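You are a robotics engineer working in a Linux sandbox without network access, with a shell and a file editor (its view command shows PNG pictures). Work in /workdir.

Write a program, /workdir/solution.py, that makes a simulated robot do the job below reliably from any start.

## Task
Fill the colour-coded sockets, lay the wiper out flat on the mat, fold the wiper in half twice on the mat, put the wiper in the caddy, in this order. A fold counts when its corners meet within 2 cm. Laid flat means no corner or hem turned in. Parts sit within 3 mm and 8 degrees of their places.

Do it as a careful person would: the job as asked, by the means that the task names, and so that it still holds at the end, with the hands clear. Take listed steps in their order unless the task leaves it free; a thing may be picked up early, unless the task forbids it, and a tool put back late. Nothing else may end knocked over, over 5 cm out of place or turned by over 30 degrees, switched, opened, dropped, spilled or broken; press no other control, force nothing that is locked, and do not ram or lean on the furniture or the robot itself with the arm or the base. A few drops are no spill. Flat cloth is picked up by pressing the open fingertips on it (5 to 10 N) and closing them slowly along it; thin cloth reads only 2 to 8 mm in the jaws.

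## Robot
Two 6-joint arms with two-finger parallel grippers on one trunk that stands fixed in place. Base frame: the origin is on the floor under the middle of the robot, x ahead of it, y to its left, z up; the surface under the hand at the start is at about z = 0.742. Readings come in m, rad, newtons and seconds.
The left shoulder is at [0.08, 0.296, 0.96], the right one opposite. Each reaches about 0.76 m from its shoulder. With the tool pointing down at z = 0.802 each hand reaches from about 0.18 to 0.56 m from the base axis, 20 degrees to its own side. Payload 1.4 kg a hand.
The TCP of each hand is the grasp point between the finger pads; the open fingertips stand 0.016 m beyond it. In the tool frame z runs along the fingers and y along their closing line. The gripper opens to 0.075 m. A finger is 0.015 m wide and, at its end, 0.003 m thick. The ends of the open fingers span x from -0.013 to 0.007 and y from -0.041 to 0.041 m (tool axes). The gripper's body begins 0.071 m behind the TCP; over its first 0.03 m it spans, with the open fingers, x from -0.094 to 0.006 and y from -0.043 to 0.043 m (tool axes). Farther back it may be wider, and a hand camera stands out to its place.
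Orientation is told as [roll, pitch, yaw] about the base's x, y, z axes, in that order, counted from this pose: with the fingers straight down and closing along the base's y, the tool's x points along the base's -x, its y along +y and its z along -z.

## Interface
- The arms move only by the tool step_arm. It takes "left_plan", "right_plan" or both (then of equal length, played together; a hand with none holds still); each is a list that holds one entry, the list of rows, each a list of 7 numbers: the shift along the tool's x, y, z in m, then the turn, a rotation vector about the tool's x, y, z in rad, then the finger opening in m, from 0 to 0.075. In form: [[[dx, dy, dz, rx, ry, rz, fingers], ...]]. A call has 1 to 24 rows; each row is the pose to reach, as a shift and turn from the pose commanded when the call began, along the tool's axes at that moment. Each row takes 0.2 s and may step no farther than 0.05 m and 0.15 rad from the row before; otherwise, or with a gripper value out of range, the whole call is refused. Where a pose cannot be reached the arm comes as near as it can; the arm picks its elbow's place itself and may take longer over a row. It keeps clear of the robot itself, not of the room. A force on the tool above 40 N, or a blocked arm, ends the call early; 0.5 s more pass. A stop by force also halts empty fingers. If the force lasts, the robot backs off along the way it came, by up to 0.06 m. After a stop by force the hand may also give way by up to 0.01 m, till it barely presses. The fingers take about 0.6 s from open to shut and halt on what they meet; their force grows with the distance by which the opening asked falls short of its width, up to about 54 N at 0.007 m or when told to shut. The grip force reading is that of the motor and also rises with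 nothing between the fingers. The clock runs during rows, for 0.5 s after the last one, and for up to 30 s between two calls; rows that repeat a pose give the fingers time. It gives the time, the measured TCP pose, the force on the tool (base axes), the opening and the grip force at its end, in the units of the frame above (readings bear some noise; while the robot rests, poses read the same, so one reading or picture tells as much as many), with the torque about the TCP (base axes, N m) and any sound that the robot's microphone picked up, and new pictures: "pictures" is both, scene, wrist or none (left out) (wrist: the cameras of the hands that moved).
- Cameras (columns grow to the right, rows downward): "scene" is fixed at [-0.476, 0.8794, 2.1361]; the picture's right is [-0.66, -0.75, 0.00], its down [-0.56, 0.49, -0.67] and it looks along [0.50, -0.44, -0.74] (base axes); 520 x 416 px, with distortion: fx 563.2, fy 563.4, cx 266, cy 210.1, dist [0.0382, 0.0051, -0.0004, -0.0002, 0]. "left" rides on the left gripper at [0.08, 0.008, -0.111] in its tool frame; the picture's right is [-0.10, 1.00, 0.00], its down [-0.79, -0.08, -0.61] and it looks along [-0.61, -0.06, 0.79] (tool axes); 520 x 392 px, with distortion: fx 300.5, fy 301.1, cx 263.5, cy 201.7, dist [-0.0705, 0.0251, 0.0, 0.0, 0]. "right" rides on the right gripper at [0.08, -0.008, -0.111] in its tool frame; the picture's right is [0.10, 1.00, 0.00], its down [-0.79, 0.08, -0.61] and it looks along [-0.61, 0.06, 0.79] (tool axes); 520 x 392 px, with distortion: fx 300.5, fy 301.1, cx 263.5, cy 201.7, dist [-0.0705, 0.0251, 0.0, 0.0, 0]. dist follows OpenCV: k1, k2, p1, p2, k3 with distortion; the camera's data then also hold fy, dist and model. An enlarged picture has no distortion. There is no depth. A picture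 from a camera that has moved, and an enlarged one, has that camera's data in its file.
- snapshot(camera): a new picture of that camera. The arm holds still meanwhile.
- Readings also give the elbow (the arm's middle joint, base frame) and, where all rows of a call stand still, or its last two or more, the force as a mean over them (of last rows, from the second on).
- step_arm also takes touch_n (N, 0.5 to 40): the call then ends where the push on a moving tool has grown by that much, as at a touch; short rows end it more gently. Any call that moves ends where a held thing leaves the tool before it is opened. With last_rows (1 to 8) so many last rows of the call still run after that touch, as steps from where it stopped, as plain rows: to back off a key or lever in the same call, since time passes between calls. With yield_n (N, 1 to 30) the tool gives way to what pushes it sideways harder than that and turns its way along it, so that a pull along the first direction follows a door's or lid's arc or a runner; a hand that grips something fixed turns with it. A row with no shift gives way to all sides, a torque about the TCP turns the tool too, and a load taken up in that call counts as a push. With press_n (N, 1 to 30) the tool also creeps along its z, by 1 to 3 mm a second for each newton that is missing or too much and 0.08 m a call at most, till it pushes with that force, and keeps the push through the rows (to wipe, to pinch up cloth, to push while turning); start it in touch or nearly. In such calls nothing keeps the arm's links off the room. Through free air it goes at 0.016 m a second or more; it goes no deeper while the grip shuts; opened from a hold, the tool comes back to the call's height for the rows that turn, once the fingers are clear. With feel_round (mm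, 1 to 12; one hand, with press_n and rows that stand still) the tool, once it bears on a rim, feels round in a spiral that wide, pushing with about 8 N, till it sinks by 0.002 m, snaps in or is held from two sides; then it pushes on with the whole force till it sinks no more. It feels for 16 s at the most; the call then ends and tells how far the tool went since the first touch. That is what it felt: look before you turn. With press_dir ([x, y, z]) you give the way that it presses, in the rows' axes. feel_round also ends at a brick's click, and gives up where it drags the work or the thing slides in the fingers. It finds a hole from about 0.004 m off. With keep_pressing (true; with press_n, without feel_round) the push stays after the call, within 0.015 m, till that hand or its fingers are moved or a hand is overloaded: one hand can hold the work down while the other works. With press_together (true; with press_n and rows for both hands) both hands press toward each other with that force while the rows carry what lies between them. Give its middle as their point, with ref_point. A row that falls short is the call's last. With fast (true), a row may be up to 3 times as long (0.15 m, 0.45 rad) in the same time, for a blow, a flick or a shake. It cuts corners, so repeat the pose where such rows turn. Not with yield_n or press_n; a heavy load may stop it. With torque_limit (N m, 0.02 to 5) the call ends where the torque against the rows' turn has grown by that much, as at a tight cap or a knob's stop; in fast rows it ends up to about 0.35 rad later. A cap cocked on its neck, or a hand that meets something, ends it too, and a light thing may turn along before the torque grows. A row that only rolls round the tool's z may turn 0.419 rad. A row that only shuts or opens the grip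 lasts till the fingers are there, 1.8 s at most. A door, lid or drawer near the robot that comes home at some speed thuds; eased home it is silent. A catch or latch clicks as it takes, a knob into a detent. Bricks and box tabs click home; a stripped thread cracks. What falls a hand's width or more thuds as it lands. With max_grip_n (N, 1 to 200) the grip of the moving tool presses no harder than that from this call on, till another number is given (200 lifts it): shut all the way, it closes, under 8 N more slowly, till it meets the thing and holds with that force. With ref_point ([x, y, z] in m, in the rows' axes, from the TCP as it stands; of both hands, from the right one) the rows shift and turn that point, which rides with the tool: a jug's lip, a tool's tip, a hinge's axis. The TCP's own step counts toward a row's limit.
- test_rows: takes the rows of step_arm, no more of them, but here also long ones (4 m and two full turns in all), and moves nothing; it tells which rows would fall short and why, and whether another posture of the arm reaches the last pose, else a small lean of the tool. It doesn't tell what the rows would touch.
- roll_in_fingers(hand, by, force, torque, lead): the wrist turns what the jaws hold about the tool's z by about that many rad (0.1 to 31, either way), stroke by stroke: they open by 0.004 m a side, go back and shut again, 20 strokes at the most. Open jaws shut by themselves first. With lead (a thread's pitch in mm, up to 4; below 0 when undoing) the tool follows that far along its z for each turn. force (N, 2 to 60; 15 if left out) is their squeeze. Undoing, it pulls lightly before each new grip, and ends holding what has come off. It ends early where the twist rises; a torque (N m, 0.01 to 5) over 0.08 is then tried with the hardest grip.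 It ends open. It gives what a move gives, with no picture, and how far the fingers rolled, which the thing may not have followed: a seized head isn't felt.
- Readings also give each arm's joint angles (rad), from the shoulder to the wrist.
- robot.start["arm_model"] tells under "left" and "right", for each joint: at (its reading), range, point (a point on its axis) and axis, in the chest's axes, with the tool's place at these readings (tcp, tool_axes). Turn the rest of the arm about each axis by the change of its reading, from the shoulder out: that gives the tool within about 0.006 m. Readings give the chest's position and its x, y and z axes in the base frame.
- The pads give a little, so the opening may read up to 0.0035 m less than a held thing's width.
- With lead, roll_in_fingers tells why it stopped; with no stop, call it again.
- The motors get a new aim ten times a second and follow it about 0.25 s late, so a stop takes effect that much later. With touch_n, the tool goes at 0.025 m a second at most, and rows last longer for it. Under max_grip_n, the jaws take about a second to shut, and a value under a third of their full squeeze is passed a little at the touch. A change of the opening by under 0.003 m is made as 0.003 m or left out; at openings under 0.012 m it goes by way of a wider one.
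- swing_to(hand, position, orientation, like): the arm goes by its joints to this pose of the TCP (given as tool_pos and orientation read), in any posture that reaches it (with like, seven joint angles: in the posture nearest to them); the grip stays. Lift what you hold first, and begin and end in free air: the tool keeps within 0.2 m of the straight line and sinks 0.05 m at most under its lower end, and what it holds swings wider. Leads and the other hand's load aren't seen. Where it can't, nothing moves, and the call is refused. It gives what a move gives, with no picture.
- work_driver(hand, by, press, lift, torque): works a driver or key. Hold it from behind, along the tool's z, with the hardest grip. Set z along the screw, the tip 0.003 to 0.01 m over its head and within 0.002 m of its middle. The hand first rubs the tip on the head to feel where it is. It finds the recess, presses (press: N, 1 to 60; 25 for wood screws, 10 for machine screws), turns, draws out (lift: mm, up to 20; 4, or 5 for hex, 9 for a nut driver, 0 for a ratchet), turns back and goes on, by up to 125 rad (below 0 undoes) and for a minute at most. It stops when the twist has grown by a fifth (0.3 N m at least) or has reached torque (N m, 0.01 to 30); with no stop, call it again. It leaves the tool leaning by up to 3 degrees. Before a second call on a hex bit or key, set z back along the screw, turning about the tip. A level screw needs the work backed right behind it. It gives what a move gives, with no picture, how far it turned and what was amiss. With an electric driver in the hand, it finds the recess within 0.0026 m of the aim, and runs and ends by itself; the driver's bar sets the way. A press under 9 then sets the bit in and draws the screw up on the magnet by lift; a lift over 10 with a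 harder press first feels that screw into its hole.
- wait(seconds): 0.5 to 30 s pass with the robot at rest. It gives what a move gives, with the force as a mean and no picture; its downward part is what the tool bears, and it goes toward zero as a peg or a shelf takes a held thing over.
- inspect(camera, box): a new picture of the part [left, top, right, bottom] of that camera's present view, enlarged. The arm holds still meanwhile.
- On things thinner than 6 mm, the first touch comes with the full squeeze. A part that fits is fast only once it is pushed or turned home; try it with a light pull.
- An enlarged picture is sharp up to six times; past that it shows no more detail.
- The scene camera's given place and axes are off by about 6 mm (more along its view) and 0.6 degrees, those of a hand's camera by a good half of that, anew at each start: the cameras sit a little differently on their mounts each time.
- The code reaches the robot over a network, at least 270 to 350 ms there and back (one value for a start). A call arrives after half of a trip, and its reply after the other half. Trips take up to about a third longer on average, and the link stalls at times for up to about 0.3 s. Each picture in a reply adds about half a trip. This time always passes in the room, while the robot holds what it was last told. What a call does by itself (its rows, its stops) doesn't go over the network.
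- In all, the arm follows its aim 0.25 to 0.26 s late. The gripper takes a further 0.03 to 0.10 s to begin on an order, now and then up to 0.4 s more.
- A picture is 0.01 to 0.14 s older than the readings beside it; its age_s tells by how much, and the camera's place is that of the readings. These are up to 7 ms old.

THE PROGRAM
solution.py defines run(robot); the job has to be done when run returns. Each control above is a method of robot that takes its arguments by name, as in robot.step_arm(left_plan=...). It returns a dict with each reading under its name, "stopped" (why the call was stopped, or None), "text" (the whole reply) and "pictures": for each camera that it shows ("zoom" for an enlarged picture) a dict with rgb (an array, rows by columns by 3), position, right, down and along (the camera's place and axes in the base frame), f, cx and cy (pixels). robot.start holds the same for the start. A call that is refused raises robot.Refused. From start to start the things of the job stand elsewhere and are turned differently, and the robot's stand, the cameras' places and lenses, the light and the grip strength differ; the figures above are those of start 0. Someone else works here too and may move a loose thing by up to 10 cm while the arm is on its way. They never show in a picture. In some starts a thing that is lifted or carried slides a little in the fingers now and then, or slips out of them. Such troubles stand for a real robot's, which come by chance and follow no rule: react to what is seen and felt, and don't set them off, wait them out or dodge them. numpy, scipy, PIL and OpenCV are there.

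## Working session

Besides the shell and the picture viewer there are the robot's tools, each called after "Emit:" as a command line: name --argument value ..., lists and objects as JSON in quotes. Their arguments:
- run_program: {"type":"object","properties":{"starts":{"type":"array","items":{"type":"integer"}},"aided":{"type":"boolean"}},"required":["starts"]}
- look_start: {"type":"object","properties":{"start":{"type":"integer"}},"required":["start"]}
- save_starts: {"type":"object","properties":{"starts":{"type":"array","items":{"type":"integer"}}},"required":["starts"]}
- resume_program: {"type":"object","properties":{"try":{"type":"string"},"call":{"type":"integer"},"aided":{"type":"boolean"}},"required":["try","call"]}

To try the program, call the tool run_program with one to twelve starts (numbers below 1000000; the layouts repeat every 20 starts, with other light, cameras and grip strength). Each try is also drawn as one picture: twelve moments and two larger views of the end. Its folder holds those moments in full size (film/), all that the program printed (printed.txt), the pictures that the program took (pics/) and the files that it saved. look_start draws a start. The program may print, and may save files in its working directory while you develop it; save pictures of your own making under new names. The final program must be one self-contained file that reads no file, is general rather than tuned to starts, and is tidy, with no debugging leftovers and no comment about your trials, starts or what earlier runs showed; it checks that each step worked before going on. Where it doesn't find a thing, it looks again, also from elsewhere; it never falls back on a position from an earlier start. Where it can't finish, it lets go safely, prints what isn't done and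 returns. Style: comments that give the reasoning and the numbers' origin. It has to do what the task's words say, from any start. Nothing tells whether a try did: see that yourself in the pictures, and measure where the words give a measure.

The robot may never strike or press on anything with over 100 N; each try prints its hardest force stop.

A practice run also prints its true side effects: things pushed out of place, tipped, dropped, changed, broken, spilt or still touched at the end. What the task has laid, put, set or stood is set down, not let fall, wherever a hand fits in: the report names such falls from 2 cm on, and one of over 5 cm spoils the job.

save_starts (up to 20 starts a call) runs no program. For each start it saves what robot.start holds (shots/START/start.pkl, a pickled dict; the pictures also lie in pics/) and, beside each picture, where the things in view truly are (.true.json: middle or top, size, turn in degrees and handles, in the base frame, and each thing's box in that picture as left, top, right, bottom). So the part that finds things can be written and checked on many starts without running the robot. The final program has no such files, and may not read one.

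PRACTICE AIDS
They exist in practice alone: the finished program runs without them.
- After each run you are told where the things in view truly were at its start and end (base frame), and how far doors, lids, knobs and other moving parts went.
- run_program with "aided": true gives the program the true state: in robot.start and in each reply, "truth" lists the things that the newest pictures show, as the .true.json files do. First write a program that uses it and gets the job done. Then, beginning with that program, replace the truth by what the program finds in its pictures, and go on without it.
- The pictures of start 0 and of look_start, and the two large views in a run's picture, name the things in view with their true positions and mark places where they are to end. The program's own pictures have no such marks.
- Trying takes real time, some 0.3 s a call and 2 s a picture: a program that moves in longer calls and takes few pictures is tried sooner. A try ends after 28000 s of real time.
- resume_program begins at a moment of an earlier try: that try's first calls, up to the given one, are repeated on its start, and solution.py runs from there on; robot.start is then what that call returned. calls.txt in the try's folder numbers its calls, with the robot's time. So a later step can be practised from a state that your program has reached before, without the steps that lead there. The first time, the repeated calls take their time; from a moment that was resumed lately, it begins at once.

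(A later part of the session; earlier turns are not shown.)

```bash
cd /workdir; cat src/10_geometry.py src/15_vision.py; cat dev.py cdev.py c2.py x11.py
```

```text
import copy
from contextlib import suppress

import cv2
import numpy as np
from scipy import ndimage
from scipy.optimize import least_squares
from scipy.spatial.transform import Rotation

# ---------------------------------------------------------------------------------------------
# Geometry and cameras
# ---------------------------------------------------------------------------------------------

MAT_Z = 0.742                       # the work surface, as given
TABLE_Z = MAT_Z - 0.002             # the mat is 2 mm thick
OPEN = 0.075                        # the widest opening of the fingers
TIP = np.array([0.0, 0.0, 0.016])   # the fingertips in the tool frame; all poses below are theirs
DOWN = np.diag([-1.0, 1.0, -1.0])   # the tool's axes at roll = pitch = yaw = 0
UP = np.array([0.0, 0.0, 1.0])


class Unfinished(Exception):
    """A step can't be done; the text says why."""


def turn(rotvec):
    return Rotation.from_rotvec(rotvec).as_matrix()


def rotvec(matrix):
    return Rotation.from_matrix(matrix).as_rotvec()


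def unit(v):
    v = np.asarray(v, float)
    return v / np.linalg.norm(v, axis=-1, keepdims=True)


def dist(a, b):
    return np.linalg.norm(np.asarray(a, float) - b, axis=-1)


def wrap(value, period=2 * np.pi):
    return (value + period / 2) % period - period / 2


def heading(angle):
    return np.array([np.cos(angle), np.sin(angle)])


def angle_of(v):
    return float(np.arctan2(v[1], v[0]))


def across(v):
    """The plane vector a quarter turn to the left of v."""
    return np.stack([-v[..., 1], v[..., 0]], -1)


def turned(v, angle):
    """Plane vectors turned to the left by angles."""
    return np.cos(angle)[..., None] * v + np.sin(angle)[..., None] * across(v)


def at(xy, z):
    """Plane points with a height added."""
    xy = np.asarray(xy, float)[..., :2]
    return np.concatenate([xy, np.broadcast_to(z, xy.shape[:-1])[..., None]], -1)


def orthonormal(matrix):
    u, _, vt = np.linalg.svd(matrix)
    return u @ vt


def tool(yaw, tilt=0.0, roll=0.0):
    """Tool axes for a hand that faces `yaw`, its fingers leaning that way by `tilt`."""
    return Rotation.from_euler("ZYX", [yaw, -tilt, roll]).as_matrix() @ DOWN


def between(a, b, share):
    """The pose (place, axes) that share of the way from pose a to pose b."""
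    return a[0] + share * (b[0] - a[0]), a[1] @ turn(share * rotvec(a[1].T @ b[1]))


def glide(poses, pace):
    """Poses that lead through the given ones, in steps of at most `pace` m."""
    return [between(a, b, share) for a, b in zip(poses, poses[1:])
            for share in np.linspace(0, 1, int(dist(a[0], b[0]) / pace) + 2)[1:]]


class Camera:
    """A picture together with the pose and lens that took it."""

    def __init__(self, picture):
        self.rgb = picture["rgb"]
        self.p = np.array(picture["position"], float)
        self.R = orthonormal(np.stack([picture["right"], picture["down"], picture["along"]], 1))
        self.f = picture["f"]
        self.K = np.array([[self.f, 0, picture["cx"]], [0, picture.get("fy", self.f), picture["cy"]], [0, 0, 1.0]])
        self.lens = np.array(picture.get("dist", np.zeros(5)), float)
        self.clear = np.ones(self.rgb.shape[:2], bool)      # the pixels that the robot doesn't hide

    def placed(self, p, R):
        other = copy.copy(self)
        other.p, other.R = p, R
        return other

    def nudged(self, step):
        """Shifted by step[:3] and turned by step[3:] about its own place, in base axes."""
        return self.placed(self.p + step[:3], turn(step[3:6]) @ self.R)

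    def pixel(self, points):
        q = (np.asarray(points, float) - self.p) @ self.R
        depth = np.maximum(q[..., 2], 1e-4)
        x, y = q[..., 0] / depth, q[..., 1] / depth
        r2 = np.minimum(x * x + y * y, 3.0)     # the lens polynomial means nothing far outside
        k1, k2, p1, p2, k3 = self.lens
        gain = 1 + r2 * (k1 + r2 * (k2 + r2 * k3))
        xd = x * gain + 2 * p1 * x * y + p2 * (r2 + 2 * x * x)
        yd = y * gain + p1 * (r2 + 2 * y * y) + 2 * p2 * x * y
        return np.stack([self.K[0, 0] * xd + self.K[0, 2], self.K[1, 1] * yd + self.K[1, 2]], -1)

    def ray(self, pixels):
        pixels = np.asarray(pixels, float)
        flat = cv2.undistortPoints(pixels.reshape(-1, 1, 2), self.K, self.lens).reshape(pixels.shape)
        return at(flat, 1.0) @ self.R.T

    def on_plane(self, pixels, z):
        d = self.ray(pixels)
        return (self.p + d * ((z - self.p[2]) / np.minimum(d[..., 2], -1e-3))[..., None])[..., :2]

    def inside(self, pixels, margin=2):
        height, width = self.rgb.shape[:2]
        return ((pixels >= margin) & (pixels <= [width - 1 - margin, height - 1 - margin])).all(-1)

    def sample(self, image, points):
        """Values of an image of this camera where the points appear (0 outside it)."""
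        return sample(image, self.pixel(points))


def sample(image, pixels):
    pixels = np.clip(pixels, -10, 1e4)
    rows = [pixels[..., 1], pixels[..., 0]]
    image = np.asarray(image, np.float32)
    if image.ndim == 2:
        return ndimage.map_coordinates(image, rows, order=1)
    return np.stack([ndimage.map_coordinates(image[..., c], rows, order=1) for c in range(image.shape[2])], -1)


def smooth(image, sigma):
    return cv2.GaussianBlur(np.asarray(image, np.float32), (0, 0), sigma)


def disc(radius):
    return cv2.getStructuringElement(cv2.MORPH_ELLIPSE, (2 * radius + 1, 2 * radius + 1))


def opened(mask, radius):
    return cv2.morphologyEx(mask.astype(np.uint8), cv2.MORPH_OPEN, disc(radius)) > 0


def grown(mask, radius):
    return cv2.dilate(mask.astype(np.uint8), disc(radius)) > 0


def plane_grid(centre, half, step):
    """Plane points round a centre; the first index runs along x, the second along y."""
    axes = [c + np.arange(-h, h + step / 2, step) for c, h in zip(centre, np.broadcast_to(half, 2))]
    return np.stack(np.meshgrid(*axes, indexing="ij"), -1)


# ---------------------------------------------------------------------------------------------
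# Colours and edges
# ---------------------------------------------------------------------------------------------

def tints(rgb):
    """log(red / green) and log(green / blue): light and shade change them little."""
    red, green, blue = np.moveaxis(np.log(np.asarray(rgb, np.float32) + 8), -1, 0)
    return red - green, green - blue


def colour_masks(rgb):
    """Where a picture shows each of the five colours of the code.

    Their tints are about: red (1, 0.3), green (-0.5, 0.6), blue (-0.3, -0.4), yellow (0.3, 1),
    brown (0.25, 0.45).  Brown lies so near the table's (0.13, 0.22) that it is judged against it.
    """
    a, b = tints(smooth(rgb, 0.7))
    table = (a > 0.03) & (a < 0.2) & (b > 0.1) & (b < 0.32) & (rgb[..., 0] > 90)
    table_a, table_b = (np.median(a[table]), np.median(b[table])) if table.mean() > 0.03 else (0.13, 0.22)
    warmer = 0.5 * (a - table_a) + 0.87 * (b - table_b)
    yellow = (b > 0.48) & (a > 0.05) & (b - a > 0.3)
    return {"red": (a > 0.5) & (a > b), "green": (a < -0.08) & (b > 0.25), "blue": b < -0.17, "yellow": yellow,
            "brown": (warmer > 0.12) & (b <= 0.6) & (a > 0.35 * b) & (a < 1.1 * b)}


def shades(camera):
    """Brightness and tints, scaled so that distances between them say how unlike two colours look."""
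    if not hasattr(camera, "shades"):
        rgb = smooth(camera.rgb, 0.8)
        camera.shades = np.stack([0.7 * np.log(rgb.mean(-1) + 8), *tints(rgb)], -1)
    return camera.shades


def edge_profile(camera, pixels, normals, reach):
    """How sharply the colour changes along each normal, at half-pixel steps within `reach`."""
    steps = np.arange(-reach - 1, reach + 1.01, 0.5)
    spots = pixels[:, None] + steps[:, None] * normals[:, None]
    colours = sample(shades(camera), spots)
    seen = sample(camera.clear, spots) > 0.99
    change = np.linalg.norm(colours[:, 4:] - colours[:, :-4], axis=-1)
    return steps[2:-2], change * (seen[:, 4:] & seen[:, :-4])


def fit_edges(camera, model, guess, spread, reaches):
    """Fits a wire model to the edges in a picture.

    model(x) gives points on its edges and points a little farther along them.  x stays near `guess`
    by `spread`; edges are sought within each of `reaches` (m) in turn.  Returns x and the share
    of the points in view that lie on an edge.
    """
    guess, spread = np.array(guess, float), np.array(spread, float)
    x, share = guess, 0.0
    for reach in reaches:
        points, onward = model(x)
        pixels = camera.pixel(points)
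        normals = unit(across(camera.pixel(onward) - pixels) + 1e-9)
        scale = camera.f / np.median(dist(points, camera.p))        # pixels per metre
        steps, change = edge_profile(camera, pixels, normals, max(2, round(reach * scale)))
        # Of two edges the nearer is the likelier, however strong the other is.
        peaks = (change[:, 1:-1] >= change[:, :-2]) & (change[:, 1:-1] > change[:, 2:]) & (change[:, 1:-1] > 0.04)
        worth = peaks * np.sqrt(np.minimum(change[:, 1:-1], 0.4)) * (1 - 0.5 * (steps[1:-1] / steps[-1]) ** 2)
        best, each = worth.argmax(1) + 1, np.arange(len(pixels))
        low, top, high = (change[each, best + k] for k in (-1, 0, 1))
        offsets = steps[best] + 0.25 * (high - low) / np.maximum(2 * top - low - high, 1e-6)
        found = worth.any(1)
        if found.sum() < 12:
            return x, 0.0
        targets = (pixels + offsets[:, None] * normals)[found]
        width = max(0.5, 0.2 * reach * scale)

        def gaps(x):
            return ((camera.pixel(model(x)[0][found]) - targets) * normals[found]).sum(1)

        def misfit(z):
            # Neighbouring points err alike, so each counts for a third.  Far ones are other edges.
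            u = gaps(guess + z * spread) / width
            return np.r_[u / np.sqrt(3 * (1 + u * u / 2)), z]

        x = guess + spread * least_squares(misfit, (x - guess) / spread, diff_step=None, max_nfev=6).x
        in_view = (sample(camera.clear, pixels) > 0.99).sum()
        share = (np.abs(gaps(x)) < max(0.8, 0.0004 * scale)).sum() / max(in_view, found.sum())
    return x, share


# ======================= DEV =======================
import pickle, time as _time, traceback, glob, os
np.set_printoptions(linewidth=200, suppress=True, precision=4)
class Tap:
    def __init__(s, robot): s._r=robot; s.start=robot.start; s.Refused=robot.Refused; s.log=[('start',{},robot.start)]; s.truth={}; s._t(robot.start); s.base=0
    def _t(s,o):
        for t in o.get('truth',[]) or []: s.truth[t['name']+('_top' if 'top' in t else '')]=t
    def __getattr__(s,n):
        def f(**k):
            o=getattr(s._r,n)(**k); s.log.append((n,k,o)); s._t(o); return o
        return f
def _key(o): return np.r_[o['time_s']*0.01,o['left_joint angles'],o['right_joint angles']]
def checkpoint(rig,tag):
    r=rig.robot; o=r.wait(seconds=0.5); rig.robot=None
    n=r.base+len(r.log)-1
    blob=pickle.dumps((rig,r.start,r.truth,n,tag)); rig.robot=r
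    f='/workdir/tmp/states/%d_%d'%(_time.time()*1000,os.getpid())
    open(f+'.pkl','wb').write(blob); np.save(f+'.npy',_key(o)); open('trace.txt','a').write(f'CP {tag} {n}\n')
def _rebind():
    import sys,types
    m=sys.modules.get(Rig.__module__)
    if m is None or getattr(m,'Rig',None) is not Rig:
        m=types.ModuleType(Rig.__module__); m.__dict__.update(globals()); sys.modules[Rig.__module__]=m
def begin(tap):
    _rebind()
    if tap.start['time_s']<0.01:
        rig=Rig(tap); rig.tag='start'; return rig
    k=_key(tap.start); fs=sorted(glob.glob('/workdir/tmp/states/*.npy'))[::-1]
    d=[np.abs(np.load(f)-k).max() for f in fs]; f=fs[int(np.argmin(d))]
    now=tap.start; exact=min(d)<0.002
    if not exact:
        sp=tap._r.snapshot(camera='scene')['pictures']['scene']['position']
        for f in fs:
            rig,start,truth,n,tag=pickle.load(open(f[:-4]+'.pkl','rb'))
            if dist(rig.scene.p,sp)<1e-3: break
        else: raise SystemExit('no state')
        print('loose state',tag)
    rig,start,truth,n,tag=pickle.load(open(f[:-4]+'.pkl','rb'))
    tap.start=start; tap.truth={**truth,**tap.truth}; tap.base=n; rig.robot=tap; rig.tag=tag if exact else 'loose'
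    for a in rig.arms:
        a.read(now); a.anchored=exact
        if not exact: a.command=a.read_p,a.read_R; a.gap=a.width
    return rig
def variant():
    n=int(open('/workdir/tmp/variant').read()); open('/workdir/tmp/variant','w').write(str(n+1)); print('variant',n); return n
def offset(rig): return rig.mat-np.array(rig.robot.truth['mat_top']['top'][:2])
def peek(rig,c=None,half=0.3):
    c=at(rig.mat+[-0.05,0],0.75) if c is None else c; p=rig.scene; u,v=p.pixel(c); w=p.f*half/((c-p.p)@p.R[:,2])
    rig.robot.inspect(camera='scene',box=[int(max(u-w,0)),int(max(v-0.8*w,0)),int(min(u+w,520)),int(min(v+0.8*w,416))])
    t=rig.robot.truth.get('wiper')
    if t: return np.array(t['own_corners'])[:,:2]+offset(rig)
def tell(rig,tag,c=None,half=0.3):
    W=peek(rig,c,half); t=rig.robot.truth['wiper']; z=np.array(t['own_corners'])[:,2]-MAT_Z
    print(tag,np.round(np.c_[W,z]*1000).astype(int).tolist(),'top',round((t['top_z']-MAT_Z)*1000),t['lies_open'],'sides',np.round(dist(W,np.roll(W,1,0))*1000).astype(int),'gaps',[round(a.width*1000,1) for a in rig.arms])
    return W
_CAMS=[]; _look=Rig.look
def _spy(rig,arm,box=None):
    c=_look(rig,arm,box); r=rig.robot
    _CAMS.append(dict(cam=dict(c.__dict__),arm=arm.name,pose=arm.pose,width=arm.width,mount=arm.mount(),mat=rig.mat,truth=dict(r.truth),n=r.base+len(r.log)-1,note=getattr(rig,'note',''),zoom=box is not None)); return c
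Rig.look=_spy
def run(robot):
    tap=Tap(robot)
    try: experiment(tap)
    except Exception: traceback.print_exc(limit=-3)
    finally: pickle.dump([(n,k,{a:b for a,b in o.items() if a!='pictures'}) for n,k,o in tap.log],open('log.pkl','wb')); pickle.dump(_CAMS,open('cams.pkl','wb'))
def truth(rig):
    rig.robot.inspect(camera='scene',box=[0,0,520,416]); t=rig.robot.truth['wiper']; W=np.array(t['own_corners']); W[:,:2]+=offset(rig); return W,t
def now(rig): return max(o.get('time_s',0) for _,_,o in rig.robot.log)
def rep(rig,tag,o=None):
    W,t=truth(rig); s=f"{rig.robot.base+len(rig.robot.log)-1} {tag} t{now(rig):.0f} "+str(np.round((W-[0,0,MAT_Z])*1000).astype(int).tolist()).replace(' ','')+f" top{(t['top_z']-MAT_Z)*1e3:.0f} w{rig.left.width*1e3:.1f},{rig.right.width*1e3:.1f}"
    if o is not None:
        f,m=o.flaw(); s+=f" | size{(o.size*1e3).round().astype(int)} flaw{f*1e3:.0f} {(m*1e3).round().astype(int)} err{(dist(W[:,None,:2],o.corners).min(1)*1e3).round().astype(int)} uns{len(o.unseen)} folds{o.folds()}"
    open('trace.txt','a').write(s+'\n')
    if VERBOSE: print(s)
    return W
SUM=[]
LAST=[np.zeros((3,3))]
def _mark(self,tag,o=None):
    if tag=='z':
        if P.get('pics'): a=self.rig.left; u,v=a.camera_at(*a.pose).pixel(a.pose[0]); self.rig.look(a,[u-100,v-70,u+100,v+80])
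        return
    if tag=='zz':
        for a in self.rig.arms if P.get('pics2') else (): u,v=a.camera_at(*a.pose).pixel(a.pose[0]); self.rig.look(a,[u-110,v-60,u+110,v+105])
        return
    if tag[:4]=='even' and not VERBOSE: SUM.append(tag); return
    W=rep(self.rig,tag,o); d=np.sort(dist(W[:,None],W).ravel())*1e3; top=(self.rig.robot.truth['wiper']['top_z']-MAT_Z)*1e3
    if o is not None:
        k=o.folds(); s=f'F{top:.0f}' if k==0 else f'S{d[6]:.0f}' if k==1 else f'P{d[-1]:.0f}' if k==2 else '?'
        if k==2:
            D=np.c_[(W[[2,3,0],:2]-W[1,:2])@np.c_[-o.left,o.ahead],W[[2,3,0],2]-W[1,2]]*1e3
            if np.abs(D-LAST[0]).max()>2.5: LAST[0]=D; s+='('+'|'.join(','.join(f'{v:.0f}' for v in r) for r in D)+')'
        SUM.append(s)
    elif tag in('pinched','scooped'): SUM.append(str(self.widths).replace(' ',''))
    elif tag[:3] in('in ','eve'): SUM.append(tag)
    if tag=='p2' and not getattr(self,'_p2',0): snaps(self.rig)
    if tag=='p2': self._p2=1-getattr(self,'_p2',0)
    if SNAPS and o is None: snaps(self.rig)
Folding.mark=_mark
def snaps(rig):
    for a in rig.arms: rig.look(a)
VERBOSE=1; SNAPS=0
Outline.z=PACKET_Z
_pa=Folding.put_away
def _put(self,o):
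    c0=np.array(self.rig.robot.truth['caddy']['centre'][:2])
    try: _pa(self,o)
    finally: truth(self.rig); SUM.append(f"cad{dist(c0,self.rig.robot.truth['caddy']['centre'][:2])*1e3:.0f}")
Folding.put_away=_put
VERBOSE=0
def startno(): return int(os.getcwd().split('start')[-1])
_adv=Folding.advance
def _advance(self):
    checkpoint(self.rig,'wiper'); return _adv(self)
Folding.advance=_advance
def experiment(tap):
    rig=begin(tap); r,l=rig.right,rig.left; tag=rig.tag
    try:
        if tag=='start': calibrate(rig); checkpoint(rig,'cal'); tag='cal'
        if tag=='cal':
            K=rig.kit=Kitting(rig); K.run(); park(rig,l); rig.fold=Folding(rig,K)
        P.update(VAR[startno()//20%len(VAR)]); rig.fold.run(); park(rig,l,r)
    except (SystemExit,Unfinished) as e: print('FAILED',e)
    finally: print(*SUM)
VAR=[dict()]
VERBOSE=0
_adv=Folding.advance
def experiment(tap):
    rig=begin(tap); P.update(eval(open('/workdir/tmp/vars').read())[variant()]); n=[0]
    def adv(self):
        if n[0]: checkpoint(rig,'wiper')
        n[0]+=1; return _adv(self)
    def stop(self,o): raise SystemExit('')
    setattr(Folding,P.get('stop','line_up'),stop); Folding.advance=adv
    try: rig.fold.run()
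    except (SystemExit,Unfinished) as e: print(e,*SUM)
```

```bash
cd /workdir; cat src/20_arm.py
```

```text
# ---------------------------------------------------------------------------------------------
# The arms: joint model, calibration and motion
# ---------------------------------------------------------------------------------------------

JOINTS = [0, 1, 3, 4, 5, 6]     # of the seven angles read, the third belongs to no joint
DEG = np.pi / 180

# What is unknown of an arm, as (typical value, spread); both come from fitting this model to
# pictures of the mat's grid.  The wrist's zero points are by far the largest part.
ERRORS = np.array(
    [(0, s * DEG) for s in (0.7, 0.7, 0.7, 4, 2, 3)]                    # 0-5   joint zeros
    + [(0, s) for s in (0.02, 0.015, 0.004)]                            # 6-8   place of the arm's foot
    + [(0, 0.4 * DEG), (-0.9 * DEG, 0.3 * DEG)]                         # 9-10  lean of that foot
    + [(0, s) for s in (0.003, 0.003, 0.005)]                           # 11-13 camera on its mount
    + [(0, 0.3 * DEG)] * 3                                              # 14-16 turn of that camera
    + [(0.33 * DEG, 0.15 * DEG)] * 2                                    # 17-18 wrist sag per N m
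    + [(0.16 * DEG, 0.06 * DEG)])                                       # 19    half the gears' play
STIFFNESS = np.array([80, 80, 80, 12, 12, 12])   # N m per rad, from pressing on the mat
# The open fingers' corners that the camera sees outermost: the opening and one finger's thickness apart.
APEXES = np.array([[0.0065, -0.039, -0.0012], [0.0065, 0.039, -0.0012]])
# Hulls of a shut finger and of the gripper's body, from the fingertips, as the hand's camera shows them.
FINGER = np.array([(x, y, z) for z, far, thick in ((0.001, -0.004, 0.004), (-0.08, -0.068, 0.028))
                   for x in (0.0075, far) for y in (-0.001, thick)])
PALM = np.array([(x, y, z) for x, z, half in ((0.01, -0.073, 0.068), (-0.06, -0.065, 0.068), (-0.06, -0.125, 0.07),
                                              (0.01, -0.11, 0.05)) for y in (-half, half)])
DECK = 0.16, 0.865      # the front and the top of the robot's own deck, as the hands' cameras show them


def hand_room(p, R, opening, points):
    """How far a hand at this pose, with its camera, stays from the nearest of the points."""
    x, y, z = ((np.reshape(points, (-1, 3)) - p) @ R).T
    y, up = np.abs(y), np.maximum(-z, 0)

    def outside(*gaps):
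        return np.linalg.norm([np.maximum(np.maximum(low, high), 0) for low, high in gaps], axis=0)

    # A finger is a wedge: going up, it gains 0.7 mm in breadth and 0.32 mm in thickness per mm.
    finger = outside((-0.013 - 0.7 * up - x, x - 0.008), (opening / 2 - y, y - opening / 2 - 0.003 - 0.32 * up),
                     (z, up - 0.09))
    body = outside((-0.094 - x, x - 0.01), (y - 0.07, 0), (0.072 - up, 0))
    camera = outside((-x, x - 0.1), (y - 0.025, 0), (0.12 - up, 0))
    return np.min([finger, body, camera], initial=1.0)


class Arm:
    """Turns what one arm reads into where its hand truly is, and back."""

    def __init__(self, start, name):
        self.name = name
        self.side = 1 if name == "left" else -1
        model = start["arm_model"][name]
        origin, axes = np.array(start["chest position"]), np.array(start["chest axes"]).T
        self.home = np.array(model["at"])[JOINTS]
        self.limits = np.array(model["range"])[JOINTS]
        self.pivots = origin + np.array(model["point"])[JOINTS] @ axes.T
        self.axes = unit(np.array(model["axis"])[JOINTS] @ axes.T)
        self.home_R = orthonormal(axes @ np.array(model["tool_axes"]).T)
        self.home_p = origin + axes @ model["tcp"] + self.home_R @ TIP
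        self.foot = self.pivots[0, :2]

        self.errors = ERRORS[:, 0].copy()
        self.sightings = []         # (joint angles, their last directions, camera as read, camera as seen)
        self.apex_rays = None       # directions of the open fingertips in the camera's frame
        self.q = self.home
        self.way = np.zeros(6)
        self.read(start)
        self.command = self.read_p, self.read_R
        self.anchored = False       # whether the command is known exactly
        self.gap = OPEN
        camera = Camera(start["pictures"][name])
        self.lens = camera
        self.mount_p = self.read_R.T @ (camera.p - self.read_p)
        self.mount_R = self.read_R.T @ camera.R

    def read(self, reply):
        def value(key):
            return np.array(reply[f"{self.name}_{key}"], float)

        q = value("joint angles")[JOINTS]
        self.way = np.clip(self.way + (q - self.q) / 0.003, -1, 1)     # the play is crossed in about 0.006 rad
        self.stretched = min(self.q[2], q[2]) < 0.75
        self.q = q
        self.read_R = Rotation.from_euler("xyz", value("orientation")).as_matrix() @ DOWN
        self.read_p = value("tool_pos") + self.read_R @ TIP
        self.force = value("ft_force")
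        self.width = float(value("finger_gap"))

    def chain(self, q):
        """Fingertip pose, joint axes and joint points at the angles q (which may be stacked)."""
        R, t = np.eye(3), np.zeros(3)
        axes, pivots = [], []
        for j in range(6):
            axes.append(np.broadcast_to(R @ self.axes[j], q.shape[:-1] + (3,)))
            pivots.append(np.broadcast_to(R @ self.pivots[j] + t, q.shape[:-1] + (3,)))
            R = R @ turn((q[..., j, None] - self.home[j]) * self.axes[j])
            t = pivots[-1] - R @ self.pivots[j]
        return R @ self.home_p + t, R @ self.home_R, np.stack(axes, -2), np.stack(pivots, -2)

    def correct(self, p, R, q, way=0.0, errors=None):
        """The true fingertip pose for a pose read at the angles q."""
        e = self.errors if errors is None else errors
        p0, R0, axes, pivots = self.chain(q)
        # The hand's weight (about 0.7 kg, 0.1 m behind the tips, and two 0.4 kg motors) bends the
        # wrist and, where it outweighs friction, settles which side of its play a joint rests on.
        arm = 0.7 * ((p0 + R0 @ [-0.04, 0, -0.106])[..., None, :] - pivots)
        arm[..., 3, :] += 0.4 * (pivots[..., 4, :] + pivots[..., 5, :] - 2 * pivots[..., 3, :])
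        arm[..., 4, :] += 0.4 * (pivots[..., 5, :] - pivots[..., 4, :])
        load = (np.cross(arm, -9.81 * UP) * axes).sum(-1) * [1, 0, 0, 1, 1, 1]
        play = e[19] * np.tanh((load - 0.05 * way) / 0.04) * [1, 0, 0, 1, 1, 1]
        p1, R1, _, _ = self.chain(q + e[:6] + load * [0, 0, 0, e[17], e[18], 0] + play)
        lean = turn([e[9], e[10], 0])
        change = lean @ R1 @ np.swapaxes(R0, -1, -2)
        p1 = self.pivots[0] + (p1 - self.pivots[0]) @ lean.T + e[6:9]
        return p1 + (change @ (p - p0)[..., None])[..., 0], change @ R

    @property
    def pose(self):
        return self.correct(self.read_p, self.read_R, self.q, self.way)

    def mount(self, errors=None):
        """The camera's true place and axes in the fingertips' frame."""
        e = self.errors if errors is None else errors
        return self.mount_p + e[11:14], turn(e[14:17]) @ self.mount_R

    def camera_at(self, p, R, camera=None):
        """This hand's camera with the fingertips truly at the given pose."""
        mount_p, mount_R = self.mount()
        return (camera or self.lens).placed(p + R @ mount_p, R @ mount_R)

    def pose_of(self, camera):
        """The fingertip pose that goes with a true pose of this hand's camera."""
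        mount_p, mount_R = self.mount()
        R = camera.R @ mount_R.T
        return camera.p - R @ mount_p, R

    def true_camera(self, picture):
        camera = Camera(picture)
        R = camera.R @ self.mount_R.T
        p = camera.p - R @ self.mount_p
        true = self.camera_at(*self.correct(p, R, self.q, self.way), camera)
        true.reading = self.q, self.way, p, R
        true.clear = self.unhidden(camera, self.width)
        if true.p[0] < DECK[0] + 0.02:      # from here the deck may be in the way
            size = camera.rgb.shape[1::-1]
            pixels = plane_grid(np.divide(size, 2), np.divide(size, 2), 4).transpose(1, 0, 2)
            past_deck = (true.on_plane(pixels, DECK[1])[..., 0] > DECK[0] + 0.003).astype(np.uint8)
            true.clear &= cv2.resize(past_deck, size) > 0
        return true

    def unhidden(self, camera, opening):
        """The pixels of this hand's camera that its own gripper leaves free."""
        view = self.camera_at(np.zeros(3), np.eye(3), camera)
        hidden = np.zeros(camera.rgb.shape[:2], np.uint8)
        for corners in (FINGER + [0, opening / 2, 0], (FINGER + [0, opening / 2, 0]) * [1, -1, 1], PALM):
            cv2.fillConvexPoly(hidden, cv2.convexHull(np.round(view.pixel(corners)).astype(np.int32)), 1)
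        return hidden == 0

    def learn(self, seen):
        """Refits the errors with one more picture whose true pose is known."""
        self.sightings.append((*seen.reading, seen.p, seen.R))
        self.refit()

    def refit(self):
        q, way, p, R, seen_p, seen_R = map(np.array, zip(*self.sightings))

        def misfit(scaled, trust):
            e = ERRORS[:, 0] + scaled * ERRORS[:, 1]
            true_p, true_R = self.correct(p, R, q, way, e)
            mount_p, mount_R = self.mount(e)
            # A grid picture gives the camera's pose to about 0.5 mm and 0.1 degrees.
            each = np.hstack([(true_p + true_R @ mount_p - seen_p) / 0.0005,
                              rotvec(true_R @ mount_R @ np.swapaxes(seen_R, 1, 2)) / (0.1 * DEG)])
            rest = [scaled]
            if self.apex_rays is not None:
                rays = self.apex_rays @ mount_R.T
                rays = rays / rays[:, 2:]
                apex = mount_p + rays.mean(0) * np.ptp(APEXES[:, 1]) / np.ptp(rays[:, 1])
                rest.append((apex - APEXES.mean(0)) / [0.0005, 0.0004, 0.0008])
            return np.concatenate([(each * trust[:, None]).ravel(), *rest])

        scaled, trust = (self.errors - ERRORS[:, 0]) / ERRORS[:, 1], np.ones(len(q))
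        for _ in range(3):      # pictures that disagree with the others count for less each round
            scaled = least_squares(misfit, scaled, args=(trust,), max_nfev=4).x
            each = misfit(scaled, np.ones(len(q)))[:6 * len(q)].reshape(-1, 6)
            trust = 1 / np.sqrt(1 + (each ** 2).mean(1) / 4)
        self.errors = ERRORS[:, 0] + scaled * ERRORS[:, 1]

    def solve(self, p, R, q=None):
        """Joint angles, as read, that truly put the fingertips at the pose; None if out of reach."""
        q = self.q if q is None else q
        for _ in range(25):
            p0, R0, axes, pivots = self.chain(q)
            p1, R1 = self.correct(p0, R0, q)
            miss = np.r_[p - p1, 0.2 * rotvec(R @ R1.T)]        # 0.2 m: about the hand's length
            if np.linalg.norm(miss) < 1e-4:
                return q
            jacobian = np.vstack([np.cross(axes, p0 - pivots).T, 0.2 * axes.T])
            step = np.linalg.solve(jacobian.T @ jacobian + 1e-5 * np.eye(6), jacobian.T @ miss)
            moved = np.clip(q + step * min(1, 0.5 / np.abs(step).max()), *self.limits.T)
            moved[2] = max(moved[2], 0.3)       # the elbow is straight at about 0.24 rad; stay above it
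            if np.abs(moved - q).max() < 1e-5:
                break
            q = moved
        return None

    def strain(self, q, force):
        """By how much the soft joints must be commanded past q to press straight down with a force."""
        p, _, axes, pivots = self.chain(q)
        return -force * np.cross(axes, p - pivots)[:, 2] / STIFFNESS

    def ease(self, p, R):
        """How far (rad) the pose keeps every joint from its end and the elbow from straight."""
        q = self.solve(p, R, self.home)
        if q is None:
            return -1.0
        return min((q - self.limits[:, 0]).min(), (self.limits[:, 1] - q).min(), (q[2] - 0.45) / 2)

    def least_lean(self, points, axes, least=0.0):
        """The smallest lean for which the hand, turned to axes(lean), reaches all the points; else 0.7."""
        for lean in np.arange(least, 0.66, 0.075):
            if all(self.ease(p, axes(lean)) > 0.03 for p in points):
                return lean
        return 0.7

    def least_tilt(self, points, yaw, least=0.0, roll=0.0):
        return self.least_lean(points, lambda tilt: tool(yaw, tilt, roll), least)

    def outward(self, point):
        """The direction in which the arm points when it reaches for a point."""
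        return angle_of(np.asarray(point)[:2] - self.foot)


class Rig:
    """Both arms and the robot's calls, in true coordinates."""

    def __init__(self, robot):
        self.robot = robot
        self.left, self.right = self.arms = Arm(robot.start, "left"), Arm(robot.start, "right")
        self.scene = Camera(robot.start["pictures"]["scene"])
        self.mat = None             # the mat's middle, once it is found

    def step(self, rows, **options):
        """One call of step_arm; `rows` maps each arm that moves to its rows."""
        plans = {f"{arm.name}_plan": [[[float(v) for v in row] for row in plan]] for arm, plan in rows.items()}
        try:
            reply = self.robot.step_arm(**plans, pictures="none", **options)
        except self.robot.Refused as refusal:
            raise Unfinished(f"a move was refused: {refusal}") from None
        for arm in self.arms:
            arm.read(reply)
        for arm, plan in rows.items():
            arm.gap = float(plan[-1][6])
        return reply

    def follow(self, paths, **options):
        """Runs each arm through its list of (place, axes, opening), all lists equally long.

        A fourth entry, if there is one, is a force (N) with which the tips are to press down there.
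        Returns why the robot stopped early, or None.
        """
        aims = {}
        for arm, path in paths.items():
            q, aims[arm] = arm.q, []
            for p, R, gap, *press in path:
                q = arm.solve(p, R, q)
                if q is None:
                    raise Unfinished(f"the {arm.name} hand can't reach {np.round(p, 3)}")
                p, R = arm.chain(q + arm.strain(q, sum(press)))[:2]
                aims[arm].append((p - R @ TIP, R, gap))
        rows = {arm: [(arm.command[0] - arm.command[1] @ TIP, arm.command[1], arm.gap)] for arm in aims}
        for i in range(len(path)):      # rows longer than the robot takes (0.05 m, 0.15 rad) are split
            pairs = {arm: (rows[arm][-1], aims[arm][i]) for arm in aims}
            count = int(max(max(dist(a[0], b[0]) / 0.048, np.linalg.norm(rotvec(a[1].T @ b[1])) / 0.145)
                            for a, b in pairs.values())) + 1
            for arm, (a, b) in pairs.items():
                rows[arm] += [(*between(a, b, (k + 1) / count), b[2]) for k in range(count)]
        for first in range(0, len(rows[arm]) - 1, 24):
            plans = {}
            for arm, plan in rows.items():
                p0, R0, _ = plan[first]
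                plans[arm] = [[*(R0.T @ (p - p0)), *rotvec(R0.T @ R), gap] for p, R, gap in plan[first + 1:first + 25]]
            reply = self.step(plans, **options)
            stopped = reply["stopped"] or ("a row fell short" if "short" in reply["text"] else None)
            for arm, plan in rows.items():
                p, R, _ = plan[:first + 25][-1]
                arm.command = p + R @ TIP, R
            if stopped:
                # After a stop the robot takes the places reached as its command, for both arms.
                for arm in self.arms if reply["stopped"] else rows:
                    arm.command, arm.anchored = (arm.read_p, arm.read_R), False
                return stopped
        return None

    def line(self, goals, pace=0.04, hold=0):
        """Straight paths from the commanded poses to the goals, in rows of at most `pace` m."""
        starts, count = {}, 1
        for arm, (p, R, _) in goals.items():
            q = arm.solve(*arm.correct(*arm.command, arm.q))
            starts[arm] = p0, R0 = arm.correct(*arm.command, arm.q if q is None else q)
            count = max(count, dist(p, p0) / pace, np.linalg.norm(rotvec(R0.T @ R)) / min(0.12, 6 * pace))
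        shares = np.r_[np.linspace(0, 1, int(np.ceil(count)) + 1)[1:], np.ones(hold)]
        paths = {}
        for arm, (p, R, gap) in goals.items():
            paths[arm] = [(*between(starts[arm], (p, R), s), arm.gap if gap is None else gap) for s in shares]
        return paths

    def move(self, goals, pace=0.04, hold=0, **options):
        """Moves arms straight to their (place, axes, opening); an opening of None stays."""
        return self.follow(self.line(goals, pace, hold), **options)

    def fly(self, goals, pace=0.04, hold=0, **options):
        """A move that ends in free air, and must not be stopped."""
        stopped = self.move(goals, pace, hold, **options)
        if stopped:
            raise Unfinished(f"a move was cut short: {stopped}")
        for arm, (p, _, _) in goals.items():
            if not arm.anchored and p[2] > MAT_Z + 0.07:
                self.anchor(arm)

    def withdraw(self, arms, height, pace=0.04):
        """Raises hands to a height; straight up, unless that is out of reach."""
        goals = {}
        for arm in arms:
            p, R = arm.pose
            for back in np.arange(0, 0.15, 0.015):
                goals[arm] = at(p[:2] - back * heading(arm.outward(p)), max(p[2], height)), R, None
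                if arm.ease(*goals[arm][:2]) > 0:
                    break
        self.fly(goals, pace)

    def anchor(self, arm):
        """Rows count from the last command, which a stop leaves uncertain; a swing names it outright."""
        p, R = arm.command
        try:
            reply = self.robot.swing_to(hand=arm.name, position=(p - R @ TIP).tolist(), like=np.insert(arm.q, 2, 0).tolist(),
                                        orientation=Rotation.from_matrix(R @ DOWN).as_euler("xyz").tolist())
        except self.robot.Refused:
            return
        arm.read(reply)
        arm.anchored = True

    def allows(self, arm, poses):
        """Whether the robot would take a hand through these poses; it keeps it clear of its own body."""
        (p0, R0), q, rows = arm.command, arm.q, []
        for p, R in poses:
            q = arm.solve(p, R, q)
            if q is None:
                return False
            p, R = arm.chain(q)[:2]
            rows.append([float(v) for v in (*(R0.T @ (p - R @ TIP - p0 + R0 @ TIP)), *rotvec(R0.T @ R), arm.gap)])
        return "short" not in self.robot.test_rows(**{f"{arm.name}_plan": [rows]})["text"]

    def grip(self, openings, rows=3, **options):
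        """Sets the fingers without moving the arms."""
        return self.step({arm: [[0] * 6 + [gap]] * rows for arm, gap in openings.items()}, **options)

    def look(self, arm, box=None):
        """A picture from a hand, enlarged to `box` if given, with the camera's true pose."""
        if arm.stretched:       # a move to or from a nearly straight elbow leaves the wrist swinging for a second
            arm.read(self.robot.wait(seconds=1.2))
        if box is None:
            return arm.true_camera(self.robot.snapshot(camera=arm.name)["pictures"][arm.name])
        return arm.true_camera(self.robot.inspect(camera=arm.name, box=[int(v) for v in box])["pictures"]["zoom"])
```

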